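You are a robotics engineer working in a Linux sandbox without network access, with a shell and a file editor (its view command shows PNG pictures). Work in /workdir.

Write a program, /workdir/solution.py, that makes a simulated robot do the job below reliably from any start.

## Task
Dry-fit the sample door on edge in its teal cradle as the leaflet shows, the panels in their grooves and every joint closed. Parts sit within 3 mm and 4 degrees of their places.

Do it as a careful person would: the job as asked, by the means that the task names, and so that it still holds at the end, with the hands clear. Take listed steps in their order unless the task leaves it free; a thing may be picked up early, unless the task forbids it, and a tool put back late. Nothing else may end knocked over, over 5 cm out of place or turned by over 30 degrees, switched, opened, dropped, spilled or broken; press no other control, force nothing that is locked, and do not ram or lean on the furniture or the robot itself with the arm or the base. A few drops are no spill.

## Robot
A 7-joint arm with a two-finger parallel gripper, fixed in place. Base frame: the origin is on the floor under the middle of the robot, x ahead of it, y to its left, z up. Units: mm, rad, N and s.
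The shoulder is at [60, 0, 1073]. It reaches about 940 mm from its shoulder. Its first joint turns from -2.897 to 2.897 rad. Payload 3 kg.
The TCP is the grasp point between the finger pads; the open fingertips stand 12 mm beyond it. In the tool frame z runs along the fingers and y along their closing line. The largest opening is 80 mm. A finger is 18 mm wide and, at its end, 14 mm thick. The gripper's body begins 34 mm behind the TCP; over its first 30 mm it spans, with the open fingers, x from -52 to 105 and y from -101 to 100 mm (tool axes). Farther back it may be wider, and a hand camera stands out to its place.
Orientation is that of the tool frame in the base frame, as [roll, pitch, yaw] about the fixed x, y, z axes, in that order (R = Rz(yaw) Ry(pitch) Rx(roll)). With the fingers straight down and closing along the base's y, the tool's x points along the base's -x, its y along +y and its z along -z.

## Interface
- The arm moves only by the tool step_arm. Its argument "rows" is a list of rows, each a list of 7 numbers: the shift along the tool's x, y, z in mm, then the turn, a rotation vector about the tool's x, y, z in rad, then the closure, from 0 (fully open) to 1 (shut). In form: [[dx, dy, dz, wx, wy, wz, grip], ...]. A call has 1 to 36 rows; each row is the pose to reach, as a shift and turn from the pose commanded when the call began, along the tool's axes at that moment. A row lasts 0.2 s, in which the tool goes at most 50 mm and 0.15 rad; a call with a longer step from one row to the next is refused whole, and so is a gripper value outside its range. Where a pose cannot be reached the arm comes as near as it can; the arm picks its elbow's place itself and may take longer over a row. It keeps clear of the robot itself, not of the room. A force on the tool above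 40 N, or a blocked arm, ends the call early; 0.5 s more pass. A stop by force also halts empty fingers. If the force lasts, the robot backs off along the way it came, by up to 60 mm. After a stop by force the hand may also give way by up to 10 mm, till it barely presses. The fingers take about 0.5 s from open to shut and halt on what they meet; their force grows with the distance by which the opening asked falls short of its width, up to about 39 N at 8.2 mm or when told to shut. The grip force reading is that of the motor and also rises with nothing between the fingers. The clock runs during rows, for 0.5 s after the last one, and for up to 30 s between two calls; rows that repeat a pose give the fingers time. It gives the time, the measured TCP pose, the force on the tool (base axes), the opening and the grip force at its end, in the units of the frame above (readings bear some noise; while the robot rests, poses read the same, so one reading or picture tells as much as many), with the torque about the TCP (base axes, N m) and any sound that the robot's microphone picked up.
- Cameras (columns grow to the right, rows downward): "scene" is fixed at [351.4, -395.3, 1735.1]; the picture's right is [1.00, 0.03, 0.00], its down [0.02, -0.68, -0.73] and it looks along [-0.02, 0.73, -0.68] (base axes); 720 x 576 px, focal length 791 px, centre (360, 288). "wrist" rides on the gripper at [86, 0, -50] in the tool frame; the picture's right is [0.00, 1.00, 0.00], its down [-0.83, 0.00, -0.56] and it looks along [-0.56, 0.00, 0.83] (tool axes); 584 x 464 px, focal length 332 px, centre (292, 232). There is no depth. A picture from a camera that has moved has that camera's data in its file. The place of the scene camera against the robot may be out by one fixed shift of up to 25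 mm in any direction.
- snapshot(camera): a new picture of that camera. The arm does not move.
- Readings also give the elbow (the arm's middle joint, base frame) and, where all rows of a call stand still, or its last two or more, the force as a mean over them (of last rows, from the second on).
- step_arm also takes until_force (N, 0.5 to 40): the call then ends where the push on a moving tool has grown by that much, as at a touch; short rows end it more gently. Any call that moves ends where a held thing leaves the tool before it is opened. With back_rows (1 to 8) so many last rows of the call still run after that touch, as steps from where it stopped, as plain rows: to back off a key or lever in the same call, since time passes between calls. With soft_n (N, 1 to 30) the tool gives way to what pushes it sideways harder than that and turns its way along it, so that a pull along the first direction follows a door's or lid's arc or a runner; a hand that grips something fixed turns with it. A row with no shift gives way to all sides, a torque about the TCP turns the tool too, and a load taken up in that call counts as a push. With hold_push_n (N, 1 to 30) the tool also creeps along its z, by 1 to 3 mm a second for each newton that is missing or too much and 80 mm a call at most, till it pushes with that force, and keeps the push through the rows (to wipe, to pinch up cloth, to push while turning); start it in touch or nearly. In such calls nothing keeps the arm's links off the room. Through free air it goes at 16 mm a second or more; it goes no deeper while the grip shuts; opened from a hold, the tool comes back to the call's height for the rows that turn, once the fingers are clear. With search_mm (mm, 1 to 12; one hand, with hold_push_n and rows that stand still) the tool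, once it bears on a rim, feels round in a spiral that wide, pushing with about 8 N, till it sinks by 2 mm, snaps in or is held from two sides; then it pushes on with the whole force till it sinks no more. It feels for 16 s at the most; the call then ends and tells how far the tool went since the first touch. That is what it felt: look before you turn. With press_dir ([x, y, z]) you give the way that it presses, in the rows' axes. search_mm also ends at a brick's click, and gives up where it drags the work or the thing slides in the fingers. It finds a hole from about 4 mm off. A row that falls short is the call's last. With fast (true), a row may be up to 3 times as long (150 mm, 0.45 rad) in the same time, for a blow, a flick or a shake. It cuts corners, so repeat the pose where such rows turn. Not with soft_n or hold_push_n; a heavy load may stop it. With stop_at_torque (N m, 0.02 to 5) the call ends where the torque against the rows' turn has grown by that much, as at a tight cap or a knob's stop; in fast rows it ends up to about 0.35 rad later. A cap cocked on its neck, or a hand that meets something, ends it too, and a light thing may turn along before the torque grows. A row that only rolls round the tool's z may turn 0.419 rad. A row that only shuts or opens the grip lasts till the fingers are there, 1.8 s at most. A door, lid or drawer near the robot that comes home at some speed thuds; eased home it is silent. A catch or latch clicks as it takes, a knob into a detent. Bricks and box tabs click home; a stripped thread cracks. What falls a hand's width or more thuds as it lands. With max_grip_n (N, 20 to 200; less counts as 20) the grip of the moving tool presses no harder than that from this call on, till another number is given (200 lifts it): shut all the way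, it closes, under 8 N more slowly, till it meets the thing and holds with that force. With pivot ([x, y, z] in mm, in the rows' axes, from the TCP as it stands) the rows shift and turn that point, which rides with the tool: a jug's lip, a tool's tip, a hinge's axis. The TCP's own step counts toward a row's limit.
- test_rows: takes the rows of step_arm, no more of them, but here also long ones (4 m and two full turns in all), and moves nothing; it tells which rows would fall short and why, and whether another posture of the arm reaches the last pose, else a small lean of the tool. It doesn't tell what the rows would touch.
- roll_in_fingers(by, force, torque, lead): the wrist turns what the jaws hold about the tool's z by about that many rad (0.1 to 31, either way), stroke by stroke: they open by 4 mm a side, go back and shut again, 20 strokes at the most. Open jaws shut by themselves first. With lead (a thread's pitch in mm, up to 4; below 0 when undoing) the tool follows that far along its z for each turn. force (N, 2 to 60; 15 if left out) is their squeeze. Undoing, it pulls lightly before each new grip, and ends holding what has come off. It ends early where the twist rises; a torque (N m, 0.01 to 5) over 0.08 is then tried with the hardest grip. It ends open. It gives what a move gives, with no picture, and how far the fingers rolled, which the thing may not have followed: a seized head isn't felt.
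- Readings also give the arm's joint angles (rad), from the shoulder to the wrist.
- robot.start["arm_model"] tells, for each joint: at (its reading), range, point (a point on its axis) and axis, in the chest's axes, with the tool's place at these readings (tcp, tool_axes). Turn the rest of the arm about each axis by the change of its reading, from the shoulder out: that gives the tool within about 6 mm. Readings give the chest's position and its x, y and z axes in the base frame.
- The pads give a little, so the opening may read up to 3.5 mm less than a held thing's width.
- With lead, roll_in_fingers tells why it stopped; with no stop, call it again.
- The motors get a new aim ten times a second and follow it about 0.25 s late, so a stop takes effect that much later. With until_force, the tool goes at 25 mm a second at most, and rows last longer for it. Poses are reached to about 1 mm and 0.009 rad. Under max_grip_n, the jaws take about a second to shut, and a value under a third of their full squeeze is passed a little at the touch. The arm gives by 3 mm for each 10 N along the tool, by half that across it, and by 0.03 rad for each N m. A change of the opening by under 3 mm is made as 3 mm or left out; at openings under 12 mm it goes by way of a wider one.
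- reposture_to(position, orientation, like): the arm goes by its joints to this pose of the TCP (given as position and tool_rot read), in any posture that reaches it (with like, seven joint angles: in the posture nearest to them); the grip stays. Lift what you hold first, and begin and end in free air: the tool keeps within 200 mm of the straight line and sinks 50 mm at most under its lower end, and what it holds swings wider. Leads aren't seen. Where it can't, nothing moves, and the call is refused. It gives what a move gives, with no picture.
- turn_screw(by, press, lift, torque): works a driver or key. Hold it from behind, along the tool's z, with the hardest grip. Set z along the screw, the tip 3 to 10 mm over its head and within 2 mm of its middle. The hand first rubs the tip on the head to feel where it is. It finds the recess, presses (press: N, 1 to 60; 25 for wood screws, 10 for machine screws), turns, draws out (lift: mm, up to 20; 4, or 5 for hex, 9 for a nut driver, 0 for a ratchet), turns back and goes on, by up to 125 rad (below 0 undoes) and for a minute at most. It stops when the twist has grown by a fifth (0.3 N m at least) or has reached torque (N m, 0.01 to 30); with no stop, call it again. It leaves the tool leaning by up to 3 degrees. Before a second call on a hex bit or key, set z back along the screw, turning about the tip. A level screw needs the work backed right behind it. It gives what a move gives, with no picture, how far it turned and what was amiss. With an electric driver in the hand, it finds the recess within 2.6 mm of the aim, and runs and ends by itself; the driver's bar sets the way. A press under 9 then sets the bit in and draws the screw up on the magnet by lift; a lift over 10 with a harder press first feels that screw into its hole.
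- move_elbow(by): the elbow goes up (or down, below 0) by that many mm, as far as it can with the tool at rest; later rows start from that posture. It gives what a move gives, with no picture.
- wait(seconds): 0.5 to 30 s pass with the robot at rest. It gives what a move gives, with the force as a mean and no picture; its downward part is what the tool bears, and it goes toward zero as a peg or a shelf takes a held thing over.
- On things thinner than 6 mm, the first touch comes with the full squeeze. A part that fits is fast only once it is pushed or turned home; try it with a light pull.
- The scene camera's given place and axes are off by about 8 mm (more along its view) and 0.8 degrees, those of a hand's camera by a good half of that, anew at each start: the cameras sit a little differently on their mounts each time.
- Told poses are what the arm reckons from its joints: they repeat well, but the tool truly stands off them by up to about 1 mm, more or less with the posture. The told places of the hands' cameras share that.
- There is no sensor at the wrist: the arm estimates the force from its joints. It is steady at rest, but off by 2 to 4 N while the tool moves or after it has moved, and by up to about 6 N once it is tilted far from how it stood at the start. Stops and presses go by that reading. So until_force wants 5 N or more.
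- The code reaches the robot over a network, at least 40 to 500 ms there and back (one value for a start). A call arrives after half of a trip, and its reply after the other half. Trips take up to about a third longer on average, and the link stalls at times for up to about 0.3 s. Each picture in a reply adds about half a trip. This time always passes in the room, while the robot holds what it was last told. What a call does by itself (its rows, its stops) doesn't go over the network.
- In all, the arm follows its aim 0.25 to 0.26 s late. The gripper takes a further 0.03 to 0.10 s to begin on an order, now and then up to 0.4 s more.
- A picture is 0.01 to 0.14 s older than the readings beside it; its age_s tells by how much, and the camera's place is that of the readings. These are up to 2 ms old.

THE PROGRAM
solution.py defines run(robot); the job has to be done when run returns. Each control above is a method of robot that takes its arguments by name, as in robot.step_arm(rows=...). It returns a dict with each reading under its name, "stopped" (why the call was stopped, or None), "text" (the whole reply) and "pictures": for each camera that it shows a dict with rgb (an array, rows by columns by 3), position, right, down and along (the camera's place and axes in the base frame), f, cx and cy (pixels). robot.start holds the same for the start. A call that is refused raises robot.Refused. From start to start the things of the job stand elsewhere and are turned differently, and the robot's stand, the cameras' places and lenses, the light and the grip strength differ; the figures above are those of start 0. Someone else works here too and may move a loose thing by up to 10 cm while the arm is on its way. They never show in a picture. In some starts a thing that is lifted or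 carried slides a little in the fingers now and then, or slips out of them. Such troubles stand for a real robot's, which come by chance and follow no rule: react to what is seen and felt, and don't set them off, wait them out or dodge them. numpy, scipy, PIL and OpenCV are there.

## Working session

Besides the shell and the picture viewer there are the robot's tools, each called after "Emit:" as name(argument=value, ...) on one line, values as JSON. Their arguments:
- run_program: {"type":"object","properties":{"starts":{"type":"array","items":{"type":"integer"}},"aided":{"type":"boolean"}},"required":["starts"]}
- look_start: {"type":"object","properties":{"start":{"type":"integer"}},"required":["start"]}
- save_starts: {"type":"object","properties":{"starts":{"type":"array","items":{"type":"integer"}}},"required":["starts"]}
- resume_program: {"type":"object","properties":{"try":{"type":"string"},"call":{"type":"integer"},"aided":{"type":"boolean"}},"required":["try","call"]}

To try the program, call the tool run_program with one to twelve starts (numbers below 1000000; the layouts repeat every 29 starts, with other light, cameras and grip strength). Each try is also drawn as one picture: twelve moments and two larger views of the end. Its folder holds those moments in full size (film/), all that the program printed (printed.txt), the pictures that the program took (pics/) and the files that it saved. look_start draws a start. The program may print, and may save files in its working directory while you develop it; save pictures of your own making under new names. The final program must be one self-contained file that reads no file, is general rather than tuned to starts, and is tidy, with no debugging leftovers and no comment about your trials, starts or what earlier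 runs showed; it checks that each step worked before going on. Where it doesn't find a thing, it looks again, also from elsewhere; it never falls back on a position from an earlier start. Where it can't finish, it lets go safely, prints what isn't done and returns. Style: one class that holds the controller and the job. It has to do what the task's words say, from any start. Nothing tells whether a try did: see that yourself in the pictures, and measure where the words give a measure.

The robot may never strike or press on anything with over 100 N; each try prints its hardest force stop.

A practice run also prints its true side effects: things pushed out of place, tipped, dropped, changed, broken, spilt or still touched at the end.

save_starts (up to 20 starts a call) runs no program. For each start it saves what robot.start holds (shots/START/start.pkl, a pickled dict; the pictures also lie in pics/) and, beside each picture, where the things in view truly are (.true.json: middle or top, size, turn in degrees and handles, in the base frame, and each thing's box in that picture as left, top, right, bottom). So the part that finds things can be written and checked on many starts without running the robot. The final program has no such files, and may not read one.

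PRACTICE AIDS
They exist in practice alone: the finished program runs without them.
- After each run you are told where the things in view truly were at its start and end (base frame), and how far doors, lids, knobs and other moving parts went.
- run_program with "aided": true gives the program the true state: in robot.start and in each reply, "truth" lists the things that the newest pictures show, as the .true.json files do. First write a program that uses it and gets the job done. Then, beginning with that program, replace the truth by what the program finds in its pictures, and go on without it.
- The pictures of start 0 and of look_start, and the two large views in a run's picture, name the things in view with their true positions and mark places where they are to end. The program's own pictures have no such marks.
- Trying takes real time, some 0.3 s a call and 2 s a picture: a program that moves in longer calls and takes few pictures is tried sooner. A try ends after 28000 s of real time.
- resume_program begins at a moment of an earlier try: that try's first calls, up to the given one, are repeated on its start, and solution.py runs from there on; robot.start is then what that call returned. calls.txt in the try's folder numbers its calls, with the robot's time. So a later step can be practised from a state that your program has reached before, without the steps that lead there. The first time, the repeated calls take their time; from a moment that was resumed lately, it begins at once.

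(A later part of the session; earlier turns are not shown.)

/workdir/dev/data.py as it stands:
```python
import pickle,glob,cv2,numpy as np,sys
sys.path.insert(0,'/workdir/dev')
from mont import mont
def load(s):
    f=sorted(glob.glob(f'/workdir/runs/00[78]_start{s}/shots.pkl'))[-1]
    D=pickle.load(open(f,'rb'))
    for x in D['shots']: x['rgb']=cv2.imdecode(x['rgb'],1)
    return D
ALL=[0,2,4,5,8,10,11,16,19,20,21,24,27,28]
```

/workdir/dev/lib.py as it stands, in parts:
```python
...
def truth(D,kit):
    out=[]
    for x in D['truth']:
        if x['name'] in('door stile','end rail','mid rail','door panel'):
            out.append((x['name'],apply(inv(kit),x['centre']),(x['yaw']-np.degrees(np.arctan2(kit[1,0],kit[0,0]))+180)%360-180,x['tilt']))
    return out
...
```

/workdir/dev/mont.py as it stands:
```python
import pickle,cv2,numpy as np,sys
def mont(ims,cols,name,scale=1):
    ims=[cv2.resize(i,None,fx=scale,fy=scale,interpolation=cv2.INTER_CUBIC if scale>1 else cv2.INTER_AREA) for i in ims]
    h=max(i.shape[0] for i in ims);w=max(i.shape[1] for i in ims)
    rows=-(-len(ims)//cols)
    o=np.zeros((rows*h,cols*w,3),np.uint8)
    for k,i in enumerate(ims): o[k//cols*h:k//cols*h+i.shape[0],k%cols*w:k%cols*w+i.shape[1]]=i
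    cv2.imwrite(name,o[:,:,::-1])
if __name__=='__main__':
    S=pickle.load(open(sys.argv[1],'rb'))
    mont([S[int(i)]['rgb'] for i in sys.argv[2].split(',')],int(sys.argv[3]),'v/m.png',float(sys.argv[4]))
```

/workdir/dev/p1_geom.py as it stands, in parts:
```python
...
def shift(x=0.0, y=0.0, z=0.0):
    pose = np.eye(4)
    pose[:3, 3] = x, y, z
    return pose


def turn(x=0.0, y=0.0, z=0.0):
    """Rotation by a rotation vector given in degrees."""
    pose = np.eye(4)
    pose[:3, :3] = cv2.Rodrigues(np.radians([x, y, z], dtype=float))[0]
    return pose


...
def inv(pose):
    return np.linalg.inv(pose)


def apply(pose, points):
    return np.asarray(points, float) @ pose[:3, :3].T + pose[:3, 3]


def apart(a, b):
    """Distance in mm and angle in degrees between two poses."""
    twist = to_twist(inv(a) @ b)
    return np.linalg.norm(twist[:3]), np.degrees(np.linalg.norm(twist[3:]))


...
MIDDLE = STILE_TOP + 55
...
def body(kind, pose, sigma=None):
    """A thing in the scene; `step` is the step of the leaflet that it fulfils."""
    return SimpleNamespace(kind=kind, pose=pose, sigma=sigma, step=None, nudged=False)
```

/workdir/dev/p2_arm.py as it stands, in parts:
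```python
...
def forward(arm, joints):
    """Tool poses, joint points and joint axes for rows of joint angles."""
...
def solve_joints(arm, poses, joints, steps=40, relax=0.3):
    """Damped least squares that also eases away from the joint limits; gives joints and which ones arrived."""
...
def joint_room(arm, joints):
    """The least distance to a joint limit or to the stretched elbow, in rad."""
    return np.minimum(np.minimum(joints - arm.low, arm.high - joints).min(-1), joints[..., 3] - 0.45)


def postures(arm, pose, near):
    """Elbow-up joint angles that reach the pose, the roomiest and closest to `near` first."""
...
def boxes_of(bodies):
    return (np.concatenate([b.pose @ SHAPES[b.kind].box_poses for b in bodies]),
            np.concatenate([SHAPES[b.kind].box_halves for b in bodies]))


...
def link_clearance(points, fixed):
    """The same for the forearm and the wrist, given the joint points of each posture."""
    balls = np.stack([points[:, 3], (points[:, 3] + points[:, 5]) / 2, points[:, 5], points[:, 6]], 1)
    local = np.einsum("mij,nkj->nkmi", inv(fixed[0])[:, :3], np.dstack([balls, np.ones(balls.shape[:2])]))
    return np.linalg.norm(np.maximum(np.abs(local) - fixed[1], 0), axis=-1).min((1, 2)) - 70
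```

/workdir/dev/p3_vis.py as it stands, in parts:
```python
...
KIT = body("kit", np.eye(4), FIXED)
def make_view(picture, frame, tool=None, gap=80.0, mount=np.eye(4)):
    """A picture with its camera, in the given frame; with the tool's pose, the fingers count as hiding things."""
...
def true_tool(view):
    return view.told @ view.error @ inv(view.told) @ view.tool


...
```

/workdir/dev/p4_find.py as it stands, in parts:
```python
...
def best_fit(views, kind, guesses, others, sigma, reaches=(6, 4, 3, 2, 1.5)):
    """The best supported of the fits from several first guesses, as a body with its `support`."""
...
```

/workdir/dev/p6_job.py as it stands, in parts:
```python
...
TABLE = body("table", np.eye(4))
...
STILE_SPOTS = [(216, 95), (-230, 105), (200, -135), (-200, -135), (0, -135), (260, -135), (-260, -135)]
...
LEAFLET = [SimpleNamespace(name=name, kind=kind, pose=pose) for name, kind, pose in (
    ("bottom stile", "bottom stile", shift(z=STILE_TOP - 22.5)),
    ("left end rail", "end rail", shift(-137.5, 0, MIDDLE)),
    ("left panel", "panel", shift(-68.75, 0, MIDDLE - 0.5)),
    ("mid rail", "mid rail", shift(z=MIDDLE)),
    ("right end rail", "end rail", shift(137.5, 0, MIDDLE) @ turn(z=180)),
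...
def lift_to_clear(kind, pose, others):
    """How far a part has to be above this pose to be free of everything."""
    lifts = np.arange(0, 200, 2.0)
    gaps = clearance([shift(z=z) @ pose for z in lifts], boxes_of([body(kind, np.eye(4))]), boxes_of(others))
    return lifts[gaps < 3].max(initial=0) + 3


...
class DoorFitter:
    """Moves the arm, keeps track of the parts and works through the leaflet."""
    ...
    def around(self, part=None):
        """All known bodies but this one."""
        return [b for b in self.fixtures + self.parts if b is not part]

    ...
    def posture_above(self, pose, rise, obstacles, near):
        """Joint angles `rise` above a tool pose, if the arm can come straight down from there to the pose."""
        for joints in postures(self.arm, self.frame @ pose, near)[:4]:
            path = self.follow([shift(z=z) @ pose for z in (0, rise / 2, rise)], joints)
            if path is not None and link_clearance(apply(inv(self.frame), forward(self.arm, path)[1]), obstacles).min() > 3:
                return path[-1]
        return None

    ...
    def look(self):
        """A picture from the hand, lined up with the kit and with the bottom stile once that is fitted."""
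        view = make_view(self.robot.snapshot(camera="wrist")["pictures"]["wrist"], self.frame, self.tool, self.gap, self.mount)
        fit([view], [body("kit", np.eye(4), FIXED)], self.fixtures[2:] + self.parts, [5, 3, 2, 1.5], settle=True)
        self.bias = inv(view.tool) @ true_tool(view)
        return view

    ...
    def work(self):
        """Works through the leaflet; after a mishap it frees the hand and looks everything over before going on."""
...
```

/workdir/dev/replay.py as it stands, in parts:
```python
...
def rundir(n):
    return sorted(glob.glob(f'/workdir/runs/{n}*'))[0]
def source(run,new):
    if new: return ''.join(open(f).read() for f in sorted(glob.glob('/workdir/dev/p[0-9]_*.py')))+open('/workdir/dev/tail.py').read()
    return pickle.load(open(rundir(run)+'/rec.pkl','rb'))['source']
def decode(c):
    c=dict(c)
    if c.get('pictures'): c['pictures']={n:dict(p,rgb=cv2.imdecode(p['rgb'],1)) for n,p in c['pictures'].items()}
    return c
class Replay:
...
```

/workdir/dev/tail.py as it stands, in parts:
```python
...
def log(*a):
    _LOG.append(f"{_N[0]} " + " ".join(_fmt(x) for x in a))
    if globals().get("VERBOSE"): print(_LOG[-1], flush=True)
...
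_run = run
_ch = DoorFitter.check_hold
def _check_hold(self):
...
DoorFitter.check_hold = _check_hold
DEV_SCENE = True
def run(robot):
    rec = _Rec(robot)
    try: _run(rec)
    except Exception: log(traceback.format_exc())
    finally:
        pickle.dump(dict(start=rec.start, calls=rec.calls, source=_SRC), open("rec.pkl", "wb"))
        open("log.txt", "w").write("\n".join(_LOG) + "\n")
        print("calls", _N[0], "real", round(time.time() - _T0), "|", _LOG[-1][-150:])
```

```bash
cd /workdir/dev && python - <<'E'
s=open('tail.py').read()
s=s.replace('''DEV_SCENE = True
''','''DEV_SCENE = True
import copy, sys
_STATES = {}
def _state(f, where):
    return copy.deepcopy(dict(where=where, frame=f.frame, mount=f.mount, parts=f.parts, held=f.held, hold=f.hold, gripped=f.gripped, in_hand=f.in_hand,
                              leaflet=f.fixtures[2:], tool=f.tool, gap=f.gap, joints=f.joints, aim=f.aim, bias=f.bias, closure=f.closure, origin=f.origin))
_look = DoorFitter.look
def _looked(self):
    view = _look(self)
    _STATES[_N[0]] = dict(_state(self, sys._getframe(1).f_code.co_name), error=view.error)
    return view
DoorFitter.look = _looked
''').replace('source=_SRC)','source=_SRC, states=_STATES)')
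open('tail.py','w').write(s)
E
cat > states.py <<'E'
# adds the fitter's states at each look to the rec.pkl of older runs
from replay import *
import copy
for run in sys.argv[2:]:
    G={'VERBOSE':False,'print':lambda *a,**k:0}; exec(compile(source(run,False),'sol','exec'),G)
    D=G['DoorFitter']; look=D.look; S={}
    def l(f):
        v=look(f)
        S[r.i]=copy.deepcopy(dict(where=sys._getframe(1).f_code.co_name, frame=f.frame, mount=f.mount, parts=f.parts, held=f.held, hold=f.hold, gripped=f.gripped, in_hand=f.in_hand,
                              leaflet=f.fixtures[2:], tool=f.tool, gap=f.gap, joints=f.joints, aim=f.aim, bias=f.bias, closure=f.closure, origin=f.origin,error=v.error))
        return v
    D.look=l
    r=Replay(run,int(sys.argv[1])); r.G=G; f=D(r)
    try: f.work()
    except Stop: pass
    except Exception as e: print(run,'exc',e)
    p=rundir(run)+'/rec.pkl'; R=pickle.load(open(p,'rb')); R['states']=S; pickle.dump(R,open(p+'.tmp','wb')); os.replace(p+'.tmp',p); print(run,len(S),r.i,flush=True)
E
sed -i "s#return sorted(glob.glob(f'/workdir/runs/{n}\*'))\[0\]#return f'/workdir/runs/{n}' if os.path.isdir(f'/workdir/runs/{n}') else sorted(glob.glob(f'/workdir/runs/{n}*'))[0]#" replay.py; grep -n -A1 "def rundir" replay.py; ls -la ../runs/016_start1 | head; df -h /workdir | tail -1; free -g | head -2
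(nohup python states.py 400 016_start12 016_start13 016_start17 016_start1 016_start15 016_start26 > s1.txt 2>&1 &) ; (nohup python states.py 400 016_start3 016_start14 016_start18 016_start7 016_start9 016_start24 > s2.txt 2>&1 &)
```

```text
8:def rundir(n):
9-    return f'/workdir/runs/{n}' if os.path.isdir(f'/workdir/runs/{n}') else sorted(glob.glob(f'/workdir/runs/{n}*'))[0]
total 47700
drwxr-xr-x  4 agent agent     4096 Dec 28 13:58 .
drwxr-xr-x 45 agent agent     4096 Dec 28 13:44 ..
-rw-r--r--  1 agent agent     5918 Jan  1  1970 calls.txt
drwxr-xr-x  2 agent agent     4096 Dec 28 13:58 film
-rw-r--r--  1 agent agent  1510708 Jan  1  1970 film.png
-rw-r--r--  1 agent agent     9458 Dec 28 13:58 log.txt
drwxr-xr-x  2 agent agent    12288 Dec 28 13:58 pics
-rw-r--r--  1 agent agent      726 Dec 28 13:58 printed.txt
-rw-r--r--  1 agent agent 47174111 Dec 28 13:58 rec.pkl
/dev/vda        252G  5.2G   77G   7% /
               total        used        free      shared  buff/cache   available
Mem:               3           0           2           0           0           3
```

```bash
cd /workdir/dev && cat > cj.py <<'E'
from replay import *
R=pickle.load(open(rundir(sys.argv[1])+'/rec.pkl','rb'))
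for i in range(int(sys.argv[2]),int(sys.argv[3])+1):
    n,k,r=R['calls'][i-1]
    if n=='snapshot': print(i,'snap'); continue
    a=(np.round(k['position']),np.round(k['like'],2)) if n=='reposture_to' else np.round(k['rows'][-1],2) if 'rows' in k else k
    print(i,n[:4],a,'->',r[:60] if isinstance(r,str) else (np.round(r['position']),np.round(r['joint angles'],2),r['time_s'],r['finger_gap'],(r['stopped'] or '')[:150]))
E
python cj.py 016_start1 141 150 | sed 's/array//g'; python cj.py 016_start14 108 111 | sed 's/array//g'; python cj.py 016_start26 60 66| sed 's/array//g';  python cj.py 016_start18 202 207| sed 's/array//g'
```

```text
141 snap
142 repo (([326., 454., 992.]), ([ 0.63, -0.08,  0.4 ,  2.54, -0.28,  0.27,  0.51])) -> (([326., 453., 992.]), ([ 0.64, -0.09,  0.39,  2.54, -0.28,  0.26,  0.5 ]), 276.1, 80.0, '')
143 snap
144 repo (([ 73., 687., 819.]), ([ 2.31,  0.94, -0.74,  1.77, -0.4 ,  0.54, -1.28])) -> it found no way there; nothing moved
145 repo (([226., 578., 859.]), ([ 1.48,  0.43, -0.18,  2.16, -0.34,  0.4 , -0.39])) -> (([226., 578., 859.]), ([ 1.44,  0.42, -0.14,  2.15, -0.37,  0.41, -0.37]), 279.3, 80.0, '')
146 repo (([ 73., 687., 819.]), ([ 2.31,  0.94, -0.74,  1.77, -0.4 ,  0.54, -1.28])) -> it found no way there; nothing moved
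147 repo (([169., 625., 808.]), ([ 1.88,  0.68, -0.44,  1.96, -0.39,  0.47, -0.83])) -> (([168., 625., 808.]), ([ 1.87,  0.68, -0.44,  1.96, -0.4 ,  0.48, -0.82]), 281.1, 80.0, '')
148 repo (([ 73., 687., 819.]), ([ 2.31,  0.94, -0.74,  1.77, -0.4 ,  0.54, -1.28])) -> it found no way there; nothing moved
149 repo (([129., 654., 804.]), ([ 2.09,  0.81, -0.59,  1.86, -0.4 ,  0.51, -1.05])) -> (([129., 654., 804.]), ([ 2.06,  0.79, -0.55,  1.86, -0.45,  0.52, -1.02]), 282.7, 80.0, '')
150 repo (([ 73., 687., 819.]), ([ 2.31,  0.94, -0.74,  1.77, -0.4 ,  0.54, -1.28])) -> it found no way there; nothing moved
108 repo (([325., 391., 977.]), ([ 0.6 , -0.18,  0.37,  2.6 ,  0.51,  0.51, -0.68])) -> (([324., 391., 977.]), ([ 0.59, -0.18,  0.37,  2.59,  0.51,  0.52, -0.68]), 169.9, 79.6, '')
109 repo (([240., 409., 822.]), ([ 1.46,  0.28, -0.29,  2.45,  0.14,  0.61, -0.83])) -> (([240., 409., 821.]), ([ 1.45,  0.28, -0.27,  2.45,  0.13,  0.61, -0.83]), 172.0, 79.6, '')
110 repo (([260., 439., 818.]), ([ 2.33,  0.73, -0.95,  2.3 , -0.23,  0.7 , -0.99])) -> it found no way there; nothing moved
111 repo (([243., 401., 781.]), ([ 1.89,  0.5 , -0.61,  2.38, -0.05,  0.65, -0.91])) -> (([243., 402., 782.]), ([ 1.83,  0.49, -0.56,  2.37, -0.1 ,  0.66, -0.87]), 173.5, 79.6, '')
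60 step [33.66  0.32 45.63 -0.01  0.01  0.    0.85] -> (([861., 302., 778.]), ([ 0.5 ,  1.32, -0.2 ,  0.87, -0.44,  0.55,  1.12]), 149.2, 11.5, '')
61 step [11.56 -0.01 16.32 -0.   -0.   -0.    0.85] -> (([862., 303., 766.]), ([ 0.5 ,  1.36, -0.21,  0.83, -0.44,  0.55,  1.13]), 152.3, 11.5, "stopped in row 10: the force on the tool changed by as much as was asked; the commanded pose now lies on the row's line, as far along as the tool got")
62 step [ 2.6  -0.    3.67 -0.   -0.   -0.    0.85] -> (([862., 304., 766.]), ([ 0.5 ,  1.36, -0.21,  0.83, -0.44,  0.55,  1.13]), 153.8, 11.8, '')
63 step [ 18.47  12.02 -11.49  -0.3   -0.01  -0.43   0.85] -> (([846., 320., 767.]), ([ 0.34,  1.25,  0.03,  1.07, -0.54,  0.21,  0.62]), 156.0, 11.3, '')
64 step [-26.84  -0.26 -36.12   0.     0.    -0.     0.85] -> (([844., 321., 805.]), ([ 0.34,  1.14,  0.04,  1.17, -0.53,  0.23,  0.6 ]), 157.9, 11.5, '')
65 step [0.   0.   0.   0.   0.   0.   0.68] -> (([844., 321., 806.]), ([ 0.33,  1.15,  0.05,  1.17, -0.53,  0.23,  0.59]), 159.4, 25.6, '')
66 step [-35.45  -0.4  -48.41   0.    -0.    -0.     0.68] -> (([845., 321., 865.]), ([ 0.31,  1.02,  0.08,  1.25, -0.52,  0.28,  0.56]), 161.5, 25.6, '')
202 step [  0.5    0.26 -69.     0.    -0.     0.     1.  ] -> (([ 659., -169.,  904.]), ([-0.13,  0.43, -0.15,  1.93,  0.07,  0.78, -1.89]), 369.7, 6.0, '')
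203 repo (([ 609.,  209., 1051.]), ([ 0.45,  0.14, -0.09,  1.95,  0.02,  1.06, -1.22])) -> (([ 656.,   91., 1002.]), ([ 0.23,  0.24, -0.1 ,  1.94,  0.04,  0.96, -1.46]), 371.3, 0.0, 'the held thing left the tool; the commanded pose is now the measured one')
204 step [0.   0.   0.   0.   0.   0.   0.82] -> (([660.,  81., 998.]), ([ 0.23,  0.24, -0.1 ,  1.94,  0.03,  0.96, -1.45]), 372.5, 13.9, '')
205 step [ -0.29  -0.1  -60.    -0.     0.     0.     0.82] -> (([ 659.,   81., 1059.]), ([ 0.23,  0.18, -0.1 ,  1.87,  0.02,  1.1 , -1.44]), 374.3, 13.9, '')
206 step [0.   0.   0.   0.   0.   0.   0.65] -> (([ 659.,   81., 1059.]), ([ 0.23,  0.18, -0.1 ,  1.87,  0.02,  1.1 , -1.44]), 375.5, 28.1, '')
207 step [  0.25   0.09 -60.    -0.     0.     0.     0.65] -> (([ 659.,   80., 1119.]), ([ 0.22,  0.14, -0.1 ,  1.76,  0.01,  1.24, -1.44]), 377.3, 28.1, '')
```

```bash
cd /workdir/runs && ls 016_start18/film | tail -4; python - <<'E'
import cv2,glob,numpy as np
ims=[]
for r in (18,26):
    f=sorted(glob.glob(f'016_start{r}/film/*'))
    im=cv2.imread(f'016_start{r}/film.png'); print(im.shape)
    ims.append(im[-int(im.shape[0]*0.42):])
cv2.imwrite('../v/m.png',np.vstack(ims))
E
```

```text
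08_509s.png
09_551s.png
10_590s.png
11_691s.png
(1000, 1280, 3)
(1000, 1280, 3)
```

View /workdir/v/m.png

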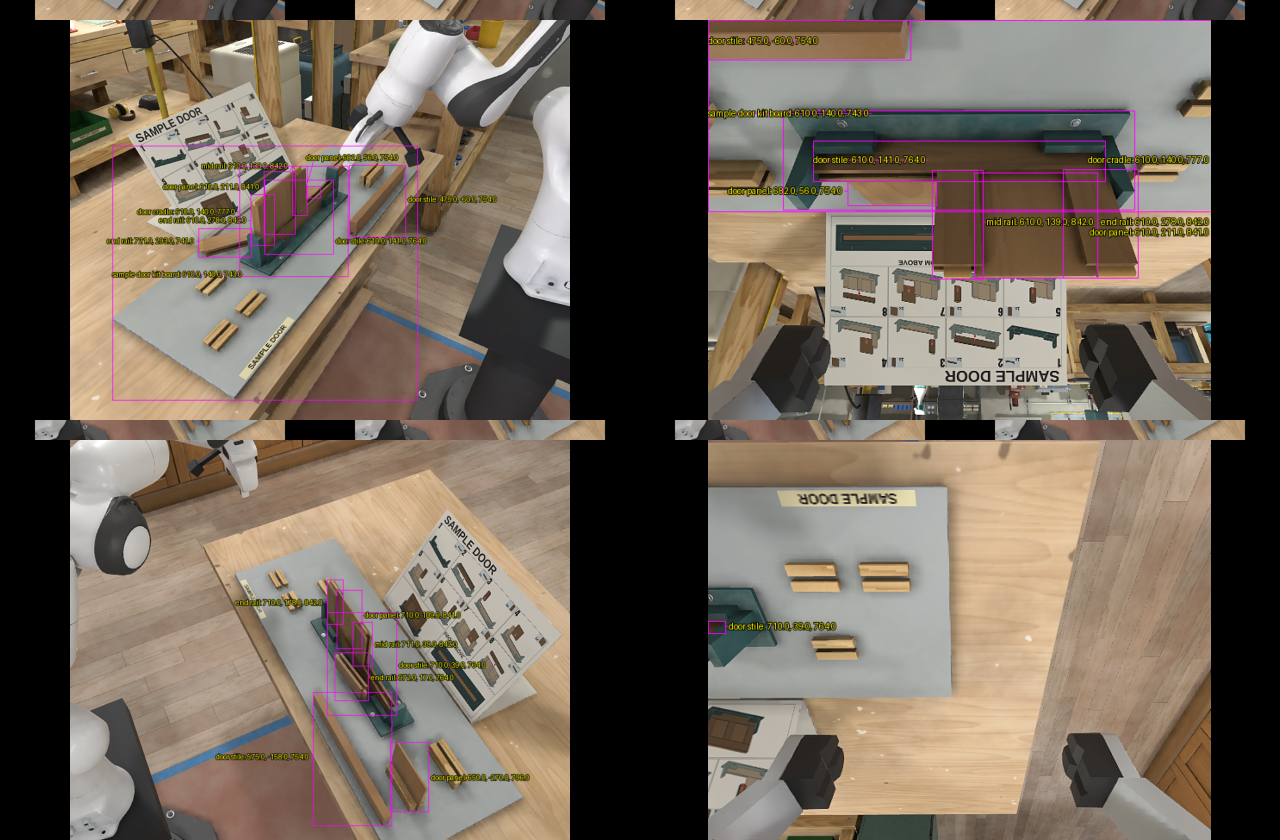

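```bash
cd /workdir/dev && cat > t25.py <<'E'
from replay import *
import re
for d in sorted(glob.glob('/workdir/runs/01[346]_*')):
    L=open(d+'/log.txt').read().splitlines()
    n=sum(' gap ' in l for l in L)
    print(os.path.basename(d),'picks',n,'drops',sum('slipped' in l for l in L),end=' | ')
E
python t25.py; echo; grep -h "hold" ../runs/016_start{15,13,9,1}/log.txt | awk '{s=$0; sub(/.*[0-9] \[/,"",s)} {print}' | python -c "
import sys,re
for l in sys.stdin:
    v=[float(x) for x in re.search(r'\[(.*?)\]',l).group(1).split()]
    if abs(v[2])>4: print(l.strip()[:110])
"; cat s1.txt s2.txt
```

```text
013_start0 picks 8 drops 0 | 014_start1 picks 8 drops 0 | 014_start11 picks 10 drops 0 | 014_start20 picks 13 drops 1 | 014_start24 picks 23 drops 0 | 014_start26 picks 10 drops 1 | 014_start6 picks 10 drops 0 | 014_start7 picks 24 drops 0 | 014_start8 picks 13 drops 0 | 016_start1 picks 5 drops 1 | 016_start12 picks 40 drops 0 | 016_start13 picks 43 drops 2 | 016_start14 picks 17 drops 0 | 016_start15 picks 13 drops 0 | 016_start17 picks 45 drops 0 | 016_start18 picks 12 drops 2 | 016_start24 picks 12 drops 0 | 016_start26 picks 10 drops 2 | 016_start3 picks 45 drops 0 | 016_start7 picks 13 drops 0 | 016_start9 picks 37 drops 1 | 
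50 hold top stile 0.85 [-0.17 0.29 29.8 0.06 2.2 -0.21] [199.9 -134.9 20.6]
278 hold end rail 0.87 [-17.6 -0.1 -20.9 0.62 18.8 -0.13] [-200 106.1 45]
312 hold end rail 0.85 [22.7 0.13 -6 0.34 -0.03 -0.28] [-89.3 -141.4 49.3]
824 hold top stile 0.92 [-0.04 -0.17 21.2 -0.04 0.52 -0.05] [0.85 0.9 217]
827 hold top stile 0.9 [-0.06 -0.26 21.2 -0.05 0.8 0.08] [0.98 0.17 205.5]
977 hold top stile 0.89 [0.01 -0.27 27.3 -0.06 -0.14 -0.02] [1.1 -0.34 212.1]
980 hold top stile 0.86 [0.04 0.01 24.4 -0.01 -0.47 -0.05] [0.33 -1.1 208.2]
61 hold bottom stile 0.52 [0.59 -0.61 11.6 0.28 16.3 0.22] [-2 2.6 108.3]
73 hold bottom stile 0.48 [-0.01 -0.31 12.3 -0.32 16.2 -0.05] [-0.13 1.2 108.4]
215 hold panel 0.49 [0.7 -0.43 -4.2 0.06 -2.7 -0.32] [-69.1 -0.12 283]
410 hold top stile 0.65 [-0.09 -1.2 5.5 -0.07 14.6 0.73] [1.4 1 200.7]
587 hold top stile 0.72 [-0.07 -0.45 5.7 -0.02 14.9 0.37] [0.98 -0.38 233]
689 hold top stile 0.69 [-0.11 -0.44 5.5 -0.04 14.6 0.33] [2.7 -0.63 232.5]
692 hold top stile 0.62 [-0.01 0.05 15 -0 15.2 -0.07] [-0.94 -0.01 195.8]
740 hold top stile 0.89 [0.02 -0.49 24.6 -0.07 -0.23 -0.01] [1.5 0.61 213.4]
743 hold top stile 0.91 [-0.01 -0.62 24.4 -0.1 0.08 -0.08] [0.69 0.49 206]
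815 hold top stile 0.78 [-0.16 -3.2 8.2 -0.35 9.5 2.9] [217.1 97.8 54.4]
893 hold top stile 0.86 [0.01 -0.5 15.2 -0.08 -0.16 -0.01] [216.9 95.3 47.3]
896 hold top stile 0.9 [0.36 -0.48 15.5 -0.07 0.35 0.02] [216.2 95.6 30.1]
945 hold top stile 0.75 [0.04 0.01 6 0.04 -0.48 0.18] [-0.83 -0.45 235.4]
948 hold top stile 0.77 [-0.03 -0.87 12 -0.02 4.4 0.42] [-0.54 1.1 200]
120 hold panel 0.61 [2.2 -0.09 12.1 -0.18 -0.19 -0.03] [-67.6 -0.81 235.2]
016_start3 81 400
```

```bash
cd /workdir/dev && sleep 420; cat s1.txt s2.txt; python - <<'E'
import pickle
R=pickle.load(open('/workdir/runs/016_start3/rec.pkl','rb'))
print([x for x in R['calls'][341][2]['truth']][:3] if isinstance(R['calls'][341][2]['truth'],list) else R['calls'][341][2]['truth'])
E
```

```text
016_start12 95 400
016_start13 93 400
016_start17 78 400
016_start1 81 297
016_start15 98 352
016_start3 81 400
016_start14 95 400
016_start18 94 369
016_start7 84 385
016_start9 85 400
[{'name': 'door stile', 'centre': [459.0, -404.0, 764.0], 'size': [320.0, 19.0, 45.0], 'yaw': 45.0, 'tilt': 0, 'foot_top_z': [742.0, 787.0]}, {'name': 'door stile', 'centre': [459.0, -404.0, 919.0], 'size': [320.0, 19.0, 45.0], 'yaw': -135.0, 'tilt': 180, 'foot_top_z': [897.0, 942.0]}, {'name': 'end rail', 'centre': [363.0, -500.0, 842.0], 'size': [45.0, 19.0, 128.0], 'yaw': 45.0, 'tilt': 0, 'foot_top_z': [778.0, 906.0]}]
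```

```bash
cd /workdir/dev && cat > ds.py <<'E'
from lib import *
import replay as RP, copy, re, lib
lib.log=lambda *a:0
def rec(run): return pickle.load(open(RP.rundir(run)+'/rec.pkl','rb'))
def view_of(R,i):
    S=R['states'][i]; p=RP.decode(R['calls'][i-1][2])['pictures']['wrist']
    v=make_view(p,S['frame'],S['tool'],S['gap'],S['mount']); v.error=S['error']; v.camera=v.told@v.error@v.mount
    return v
def truth_of(R,i,frame):
    t=R['calls'][i-1][2].get('truth') or []; t=t['things'] if isinstance(t,dict) else t
    return truth(dict(truth=t),frame)
def fitter(R,i):
    S=copy.deepcopy(R['states'][i]); f=DoorFitter.__new__(DoorFitter)
    f.__dict__.update(DoorFitter(SimpleNamespace(start=R['start'])).__dict__)
    j=i-1
    while isinstance(R['calls'][j][2],str) or 'position' not in R['calls'][j][2]: j-=1
    f.reading=R['calls'][j][2]
    for k in 'frame mount parts held hold gripped in_hand aim bias closure origin'.split(): setattr(f,k,S[k])
    f.fixtures=[KIT,TABLE]+S['leaflet']
    for p in f.parts:
        if p.step: p.step=next(s for s in LEAFLET if s.name==p.step.name)
    return f
def runs(*pre): return [os.path.basename(d) for a in pre for d in sorted(glob.glob(f'/workdir/runs/{a}*'))]
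E
cat > t26.py <<'E'
from ds import *
for run,i,tg in (('016_start12',233,[shift(z=MIDDLE),shift(z=MIDDLE)@turn(z=180)]),('016_start3',342,[shift(x,y,22.5) for x,y in STILE_SPOTS])):
    R=rec(run); f=fitter(R,i); print(run,f.joints,f.hold.cost)
    for pose in tg:
        others=f.around(f.held); entry=lift_to_clear(f.held.kind,pose,others); T=pose@inv(f.in_hand)
        ps=postures(f.arm,f.frame@T,f.joints)
        print(pose[:3,3],entry,len(ps),[f.posture_above(T,r,boxes_of(others),f.joints) is not None for r in (70,entry+35)])
        for q in ps[:2]:
            s,a=solve_joints(f.arm,f.frame@np.array([shift(z=z)@T for z in (0,(entry+35)/2,entry+35)]),np.tile(q,(3,1)),24,.15)
            print('  ',q,a,joint_room(f.arm,s),link_clearance(apply(inv(f.frame),forward(f.arm,s)[1]),boxes_of(others)))
E
python t26.py
```

```text
016_start12 [ 1.24  0.5  -0.35  1.94  0.25  0.75  1.53] 0.0
[  0.   0. 110.] 133.0 22 [True, True]
   [ 1.25  0.51 -0.26  1.9   0.19  0.75 -1.48] [ True  True  True] [1.14 1.17 1.26] [  4.02  87.31 171.1 ]
   [ 1.21  0.51 -0.22  1.9   0.16  0.75 -1.46] [ True  True  True] [1.14 1.17 1.26] [  4.02  87.31 171.1 ]
[  0.   0. 110.] 133.0 15 [True, True]
   [ 1.44  0.55 -0.48  1.89  0.35  0.78  1.55] [ True  True  True] [0.51 0.46 0.41] [  4.22  87.41 171.16]
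   [ 1.49  0.57 -0.53  1.89  0.39  0.79  1.53] [ True  True  True] [0.53 0.47 0.43] [  4.22  87.41 171.16]
016_start3 [-1.26  0.29  0.48  2.14 -0.19  0.76 -1.45] 0.0
[216.   95.   22.5] 5.0 22 [False, False]
   [-1.24  0.91  0.16  1.54 -0.2   0.71 -1.78] [ True  True  True] [0.82 0.87 0.9 ] [-0.3  17.67 26.41]
   [-1.24  0.91  0.16  1.54 -0.2   0.71 -1.78] [ True  True  True] [0.82 0.86 0.9 ] [-0.19 17.76 26.41]
[-230.   105.    22.5] 5.0 22 [True, True]
   [-0.58  0.94  0.15  1.47 -0.18  0.74 -1.15] [ True  True  True] [0.79 0.83 0.87] [ 0.75 18.56 37.15]
   [-0.54  0.94  0.1   1.47 -0.12  0.74 -1.18] [ True  True  True] [0.79 0.83 0.87] [ 1.65 19.27 37.73]
[ 200.  -135.    22.5] 5.0 20 [True, True]
   [-1.29  0.47  0.05  2.43 -0.1   0.25 -1.94] [ True  True  True] [0.61 0.59 0.58] [56.04 63.73 65.97]
   [-1.36  0.47  0.1   2.43 -0.19  0.25 -1.87] [ True  True  True] [0.61 0.59 0.58] [56.04 63.73 65.97]
[-200.  -135.    22.5] 5.0 22 [True, True]
   [-0.39  0.46  0.03  2.44 -0.05  0.24 -1.1 ] [ True  True  True] [0.6  0.59 0.57] [56.67 63.92 66.16]
   [-0.4   0.46  0.03  2.44 -0.07  0.24 -1.09] [ True  True  True] [0.6  0.59 0.57] [56.67 63.92 66.16]
[   0.  -135.    22.5] 5.0 22 [True, True]
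   [-1.23  0.44  0.31  2.54 -0.64  0.23 -1.1 ] [ True  True  True] [0.5  0.47 0.45] [55.33 55.33 55.36]
   [-1.12  0.43  0.23  2.55 -0.5   0.2  -1.21] [ True  True  True] [0.49 0.46 0.44] [55.33 55.33 55.36]
[ 260.  -135.    22.5] 5.0 19 [True, True]
   [-1.47  0.51  0.11  2.33 -0.19  0.3  -1.98] [ True  True  True] [0.71 0.69 0.68] [40.15 57.69 75.86]
   [-1.48  0.52  0.12  2.33 -0.21  0.3  -1.97] [ True  True  True] [0.71 0.69 0.68] [40.15 57.69 75.86]
[-260.  -135.    22.5] 5.0 23 [True, True]
   [-0.27  0.51  0.02  2.34 -0.03  0.29 -1.01] [ True  True  True] [0.69 0.68 0.67] [57.28 77.28 93.44]
   [-0.27  0.51  0.02  2.34 -0.03  0.29 -1.01] [ True  True  True] [0.69 0.68 0.67] [57.28 77.28 93.44]
```

```bash
cd /workdir/dev && cat > t27.py <<'E'
from ds import *
res={}
for run in runs('016')[int(sys.argv[1])::2]:
    R=rec(run); seen=set()
    for i,S in R['states'].items():
        if S['where']!='inspect': continue
        v=view_of(R,i); T=truth_of(R,i,S['frame']); parts=[]
        for n,c,yaw,tilt in T:
            if abs(c[1])<10 and abs(c[0])<150 and c[2]>25 and min(tilt,180-tilt)<3:
                kind={'door panel':'panel','door stile':'top stile' if c[2]>100 else 'bottom stile'}.get(n,n)
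                h=next(s.pose[2,3] for s in LEAFLET if s.kind==kind)
                parts.append(body(kind,shift(c[0],0,h)@turn(z=180*((abs(yaw)>90)!=(tilt>90)))))
        key=tuple(sorted((p.kind,round(p.pose[0,3]/20)) for p in parts))
        if key in seen: continue
        seen.add(key); lid=any(p.kind=='top stile' for p in parts)
        for p in parts:
            o=[KIT]+S['leaflet']+[q for q in parts if q is not p]
            b=best_fit([v],p.kind,[p.pose@shift(x) for x in (0,-5,5)],o,[2,.5,.2,.2,.1,.3],(4,3,2,1.5))
            e=b.pose[0,3]-p.pose[0,3]
            res.setdefault((p.kind,lid),[]).append((b.support,e,b.count))
            if b.support<0.5 and b.count>=20 or abs(e)>2: print(run,i,p.kind,lid,f'{b.support:.2f} e{e:.1f} n{b.count}',p.pose[0,3].round())
for k,r in res.items():
    r=np.array(r); print(k,len(r),'sup',np.percentile(r[:,0],[0,10,50]),'ex',r[:,1].mean().round(2),r[:,1].std().round(2),'n',r[:,2].min())
E
python t27.py 0 > k1.txt 2>&1 & python t27.py 1 > k2.txt 2>&1; wait; cat k1.txt k2.txt
```

```text
016_start7 232 end rail False 0.49 e0.1 n214 138.0
('bottom stile', False) 28 sup [0.56 0.67 0.76] ex 0.01 0.42 n 165.0
('end rail', False) 25 sup [0.49 0.56 0.64] ex -0.31 0.56 n 129.0
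('panel', False) 17 sup [0.61 0.68 0.75] ex 0.03 0.33 n 109.0
('mid rail', False) 11 sup [0.58 0.63 0.69] ex -0.06 0.44 n 128.0
('bottom stile', True) 1 sup [0.7 0.7 0.7] ex -0.09 0.0 n 165.0
('top stile', True) 1 sup [0.8 0.8 0.8] ex -0.22 0.0 n 195.0
('end rail', True) 2 sup [0.63 0.63 0.63] ex -0.66 0.06 n 80.0
('mid rail', True) 1 sup [0.59 0.59 0.59] ex -0.23 0.0 n 80.0
('panel', True) 2 sup [0. 0. 0.] ex 0.0 0.0 n 0.0
016_start12 359 bottom stile False 0.69 e4.4 n185 1.0
016_start9 277 end rail False 0.47 e0.2 n129 -138.0
016_start9 366 bottom stile True 0.70 e-4.5 n143 -1.0
016_start9 366 end rail True 0.50 e0.4 n80 -138.0
('bottom stile', False) 36 sup [0.63 0.7  0.77] ex -0.09 0.99 n 146.0
('end rail', False) 40 sup [0.47 0.53 0.64] ex 0.26 0.55 n 124.0
('panel', False) 30 sup [0.63 0.68 0.74] ex 0.09 0.43 n 108.0
('mid rail', False) 20 sup [0.64 0.67 0.73] ex 0.08 0.43 n 124.0
('bottom stile', True) 4 sup [0.68 0.69 0.7 ] ex -1.34 1.94 n 143.0
('top stile', True) 4 sup [0.75 0.76 0.76] ex 0.37 0.43 n 189.0
('end rail', True) 8 sup [0.5  0.51 0.59] ex 0.37 0.54 n 80.0
('mid rail', True) 4 sup [0.58 0.59 0.63] ex 0.18 0.38 n 80.0
('panel', True) 8 sup [0. 0. 0.] ex 0.0 0.0 n 0.0
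```

```bash
cd /workdir/dev && cat > mkholds.py <<'E'
from ds import *
out=[]
for run in runs(*sys.argv[1:]):
    R=rec(run); seen={}
    for i,S in R['states'].items():
        if S['where']!='check_hold': continue
        v=view_of(R,i); h=S['held']; T=true_tool(v); nominal=T@S['gripped']
        tr=[t for t in truth_of(R,i,S['frame'])+truth_of(R,i-1,S['frame']) if h.kind.split()[-1] in t[0]]
        if not tr: continue
        t=min(tr,key=lambda t:np.linalg.norm(t[1]-nominal[:3,3])); d=inv(T)[:3,:3]@(t[1]-nominal[:3,3])
        tilt=np.degrees(np.arccos(np.clip(nominal[2,2],-1,1))); dt=min(abs(tilt-t[3]),abs(180-tilt-t[3]))
        first=apart(nominal,S['origin'])[0]<8 and R['calls'][i-3][0]=='step_arm' and R['calls'][i-3][1]['rows'][0][:3]==[0,0,0]
        key=(h.kind,round(S['hold'].width),*np.round(nominal[:3,3]/15),first)
        seen[key]=seen.get(key,0)+1
        if seen[key]>1 and np.linalg.norm(d)<4: continue
        v.image=cv2.imencode('.png',v.image.round().astype(np.uint8))[1]; 
        out.append(dict(run=run,i=i,view=v,kind=h.kind,gripped=S['gripped'],width=S['hold'].width,first=first,d=d,dt=dt,others=[KIT]+S['leaflet']+[p for p in S['parts'] if p is not h]))
        if np.linalg.norm(d)>3.5 or dt>3: print(run,i,h.kind,S['hold'].width,first,d.round(1),round(dt))
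pickle.dump(out,open('cache/holds.pkl','wb')); print(len(out))
E
python mkholds.py 016
```

```text
016_start1 117 panel 6.0 False [ 0.2 -0.8 16. ] 0
016_start1 120 panel 6.0 False [-0.4  0.1 15.2] 0
016_start13 184 bottom stile 19.0 True [-3.8  0.6  0.9] 0
016_start15 50 top stile 19.0 False [-0.1  0.5 27. ] 0
016_start24 41 top stile 19.0 True [-1.3 -0.1 -3.5] 1
016_start24 50 top stile 19.0 False [-0.6 -0.5 -3.6] 0
016_start26 47 top stile 19.0 False [ 3.  -0.3 -2.2] 0
016_start26 50 top stile 19.0 False [ 2.  -0.4 -3. ] 0
016_start3 49 top stile 19.0 False [ 1.7 -0.7 -3.4] 1
016_start3 52 top stile 19.0 False [ 2.2 -0.1 -3.5] 1
016_start7 52 top stile 19.0 False [ 2.4  0.8 -2.5] 0
016_start9 42 bottom stile 19.0 True [11.4 -0.6 -0.6] 0
016_start9 46 bottom stile 19.0 False [11.8 -0.3 -0.4] 1
016_start9 49 bottom stile 19.0 False [12.2 -0.  -0.8] 1
016_start9 55 bottom stile 19.0 False [12.3 -0.4 -4. ] 13
016_start9 61 bottom stile 19.0 False [12.8  0.3 -5.4] 3
016_start9 67 bottom stile 19.0 False [12.2  0.8 -5.6] 16
016_start9 73 bottom stile 19.0 False [12.4  0.5 -5.6] 4
016_start9 79 bottom stile 19.0 False [12.3  0.3 -4.6] 17
016_start9 85 bottom stile 19.0 False [12.2 -0.4 -5.2] 10
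016_start9 92 bottom stile 19.0 False [12.2 -0.  -4.9] 12
016_start9 95 bottom stile 19.0 False [12.   0.1 -5.4] 1
342
```

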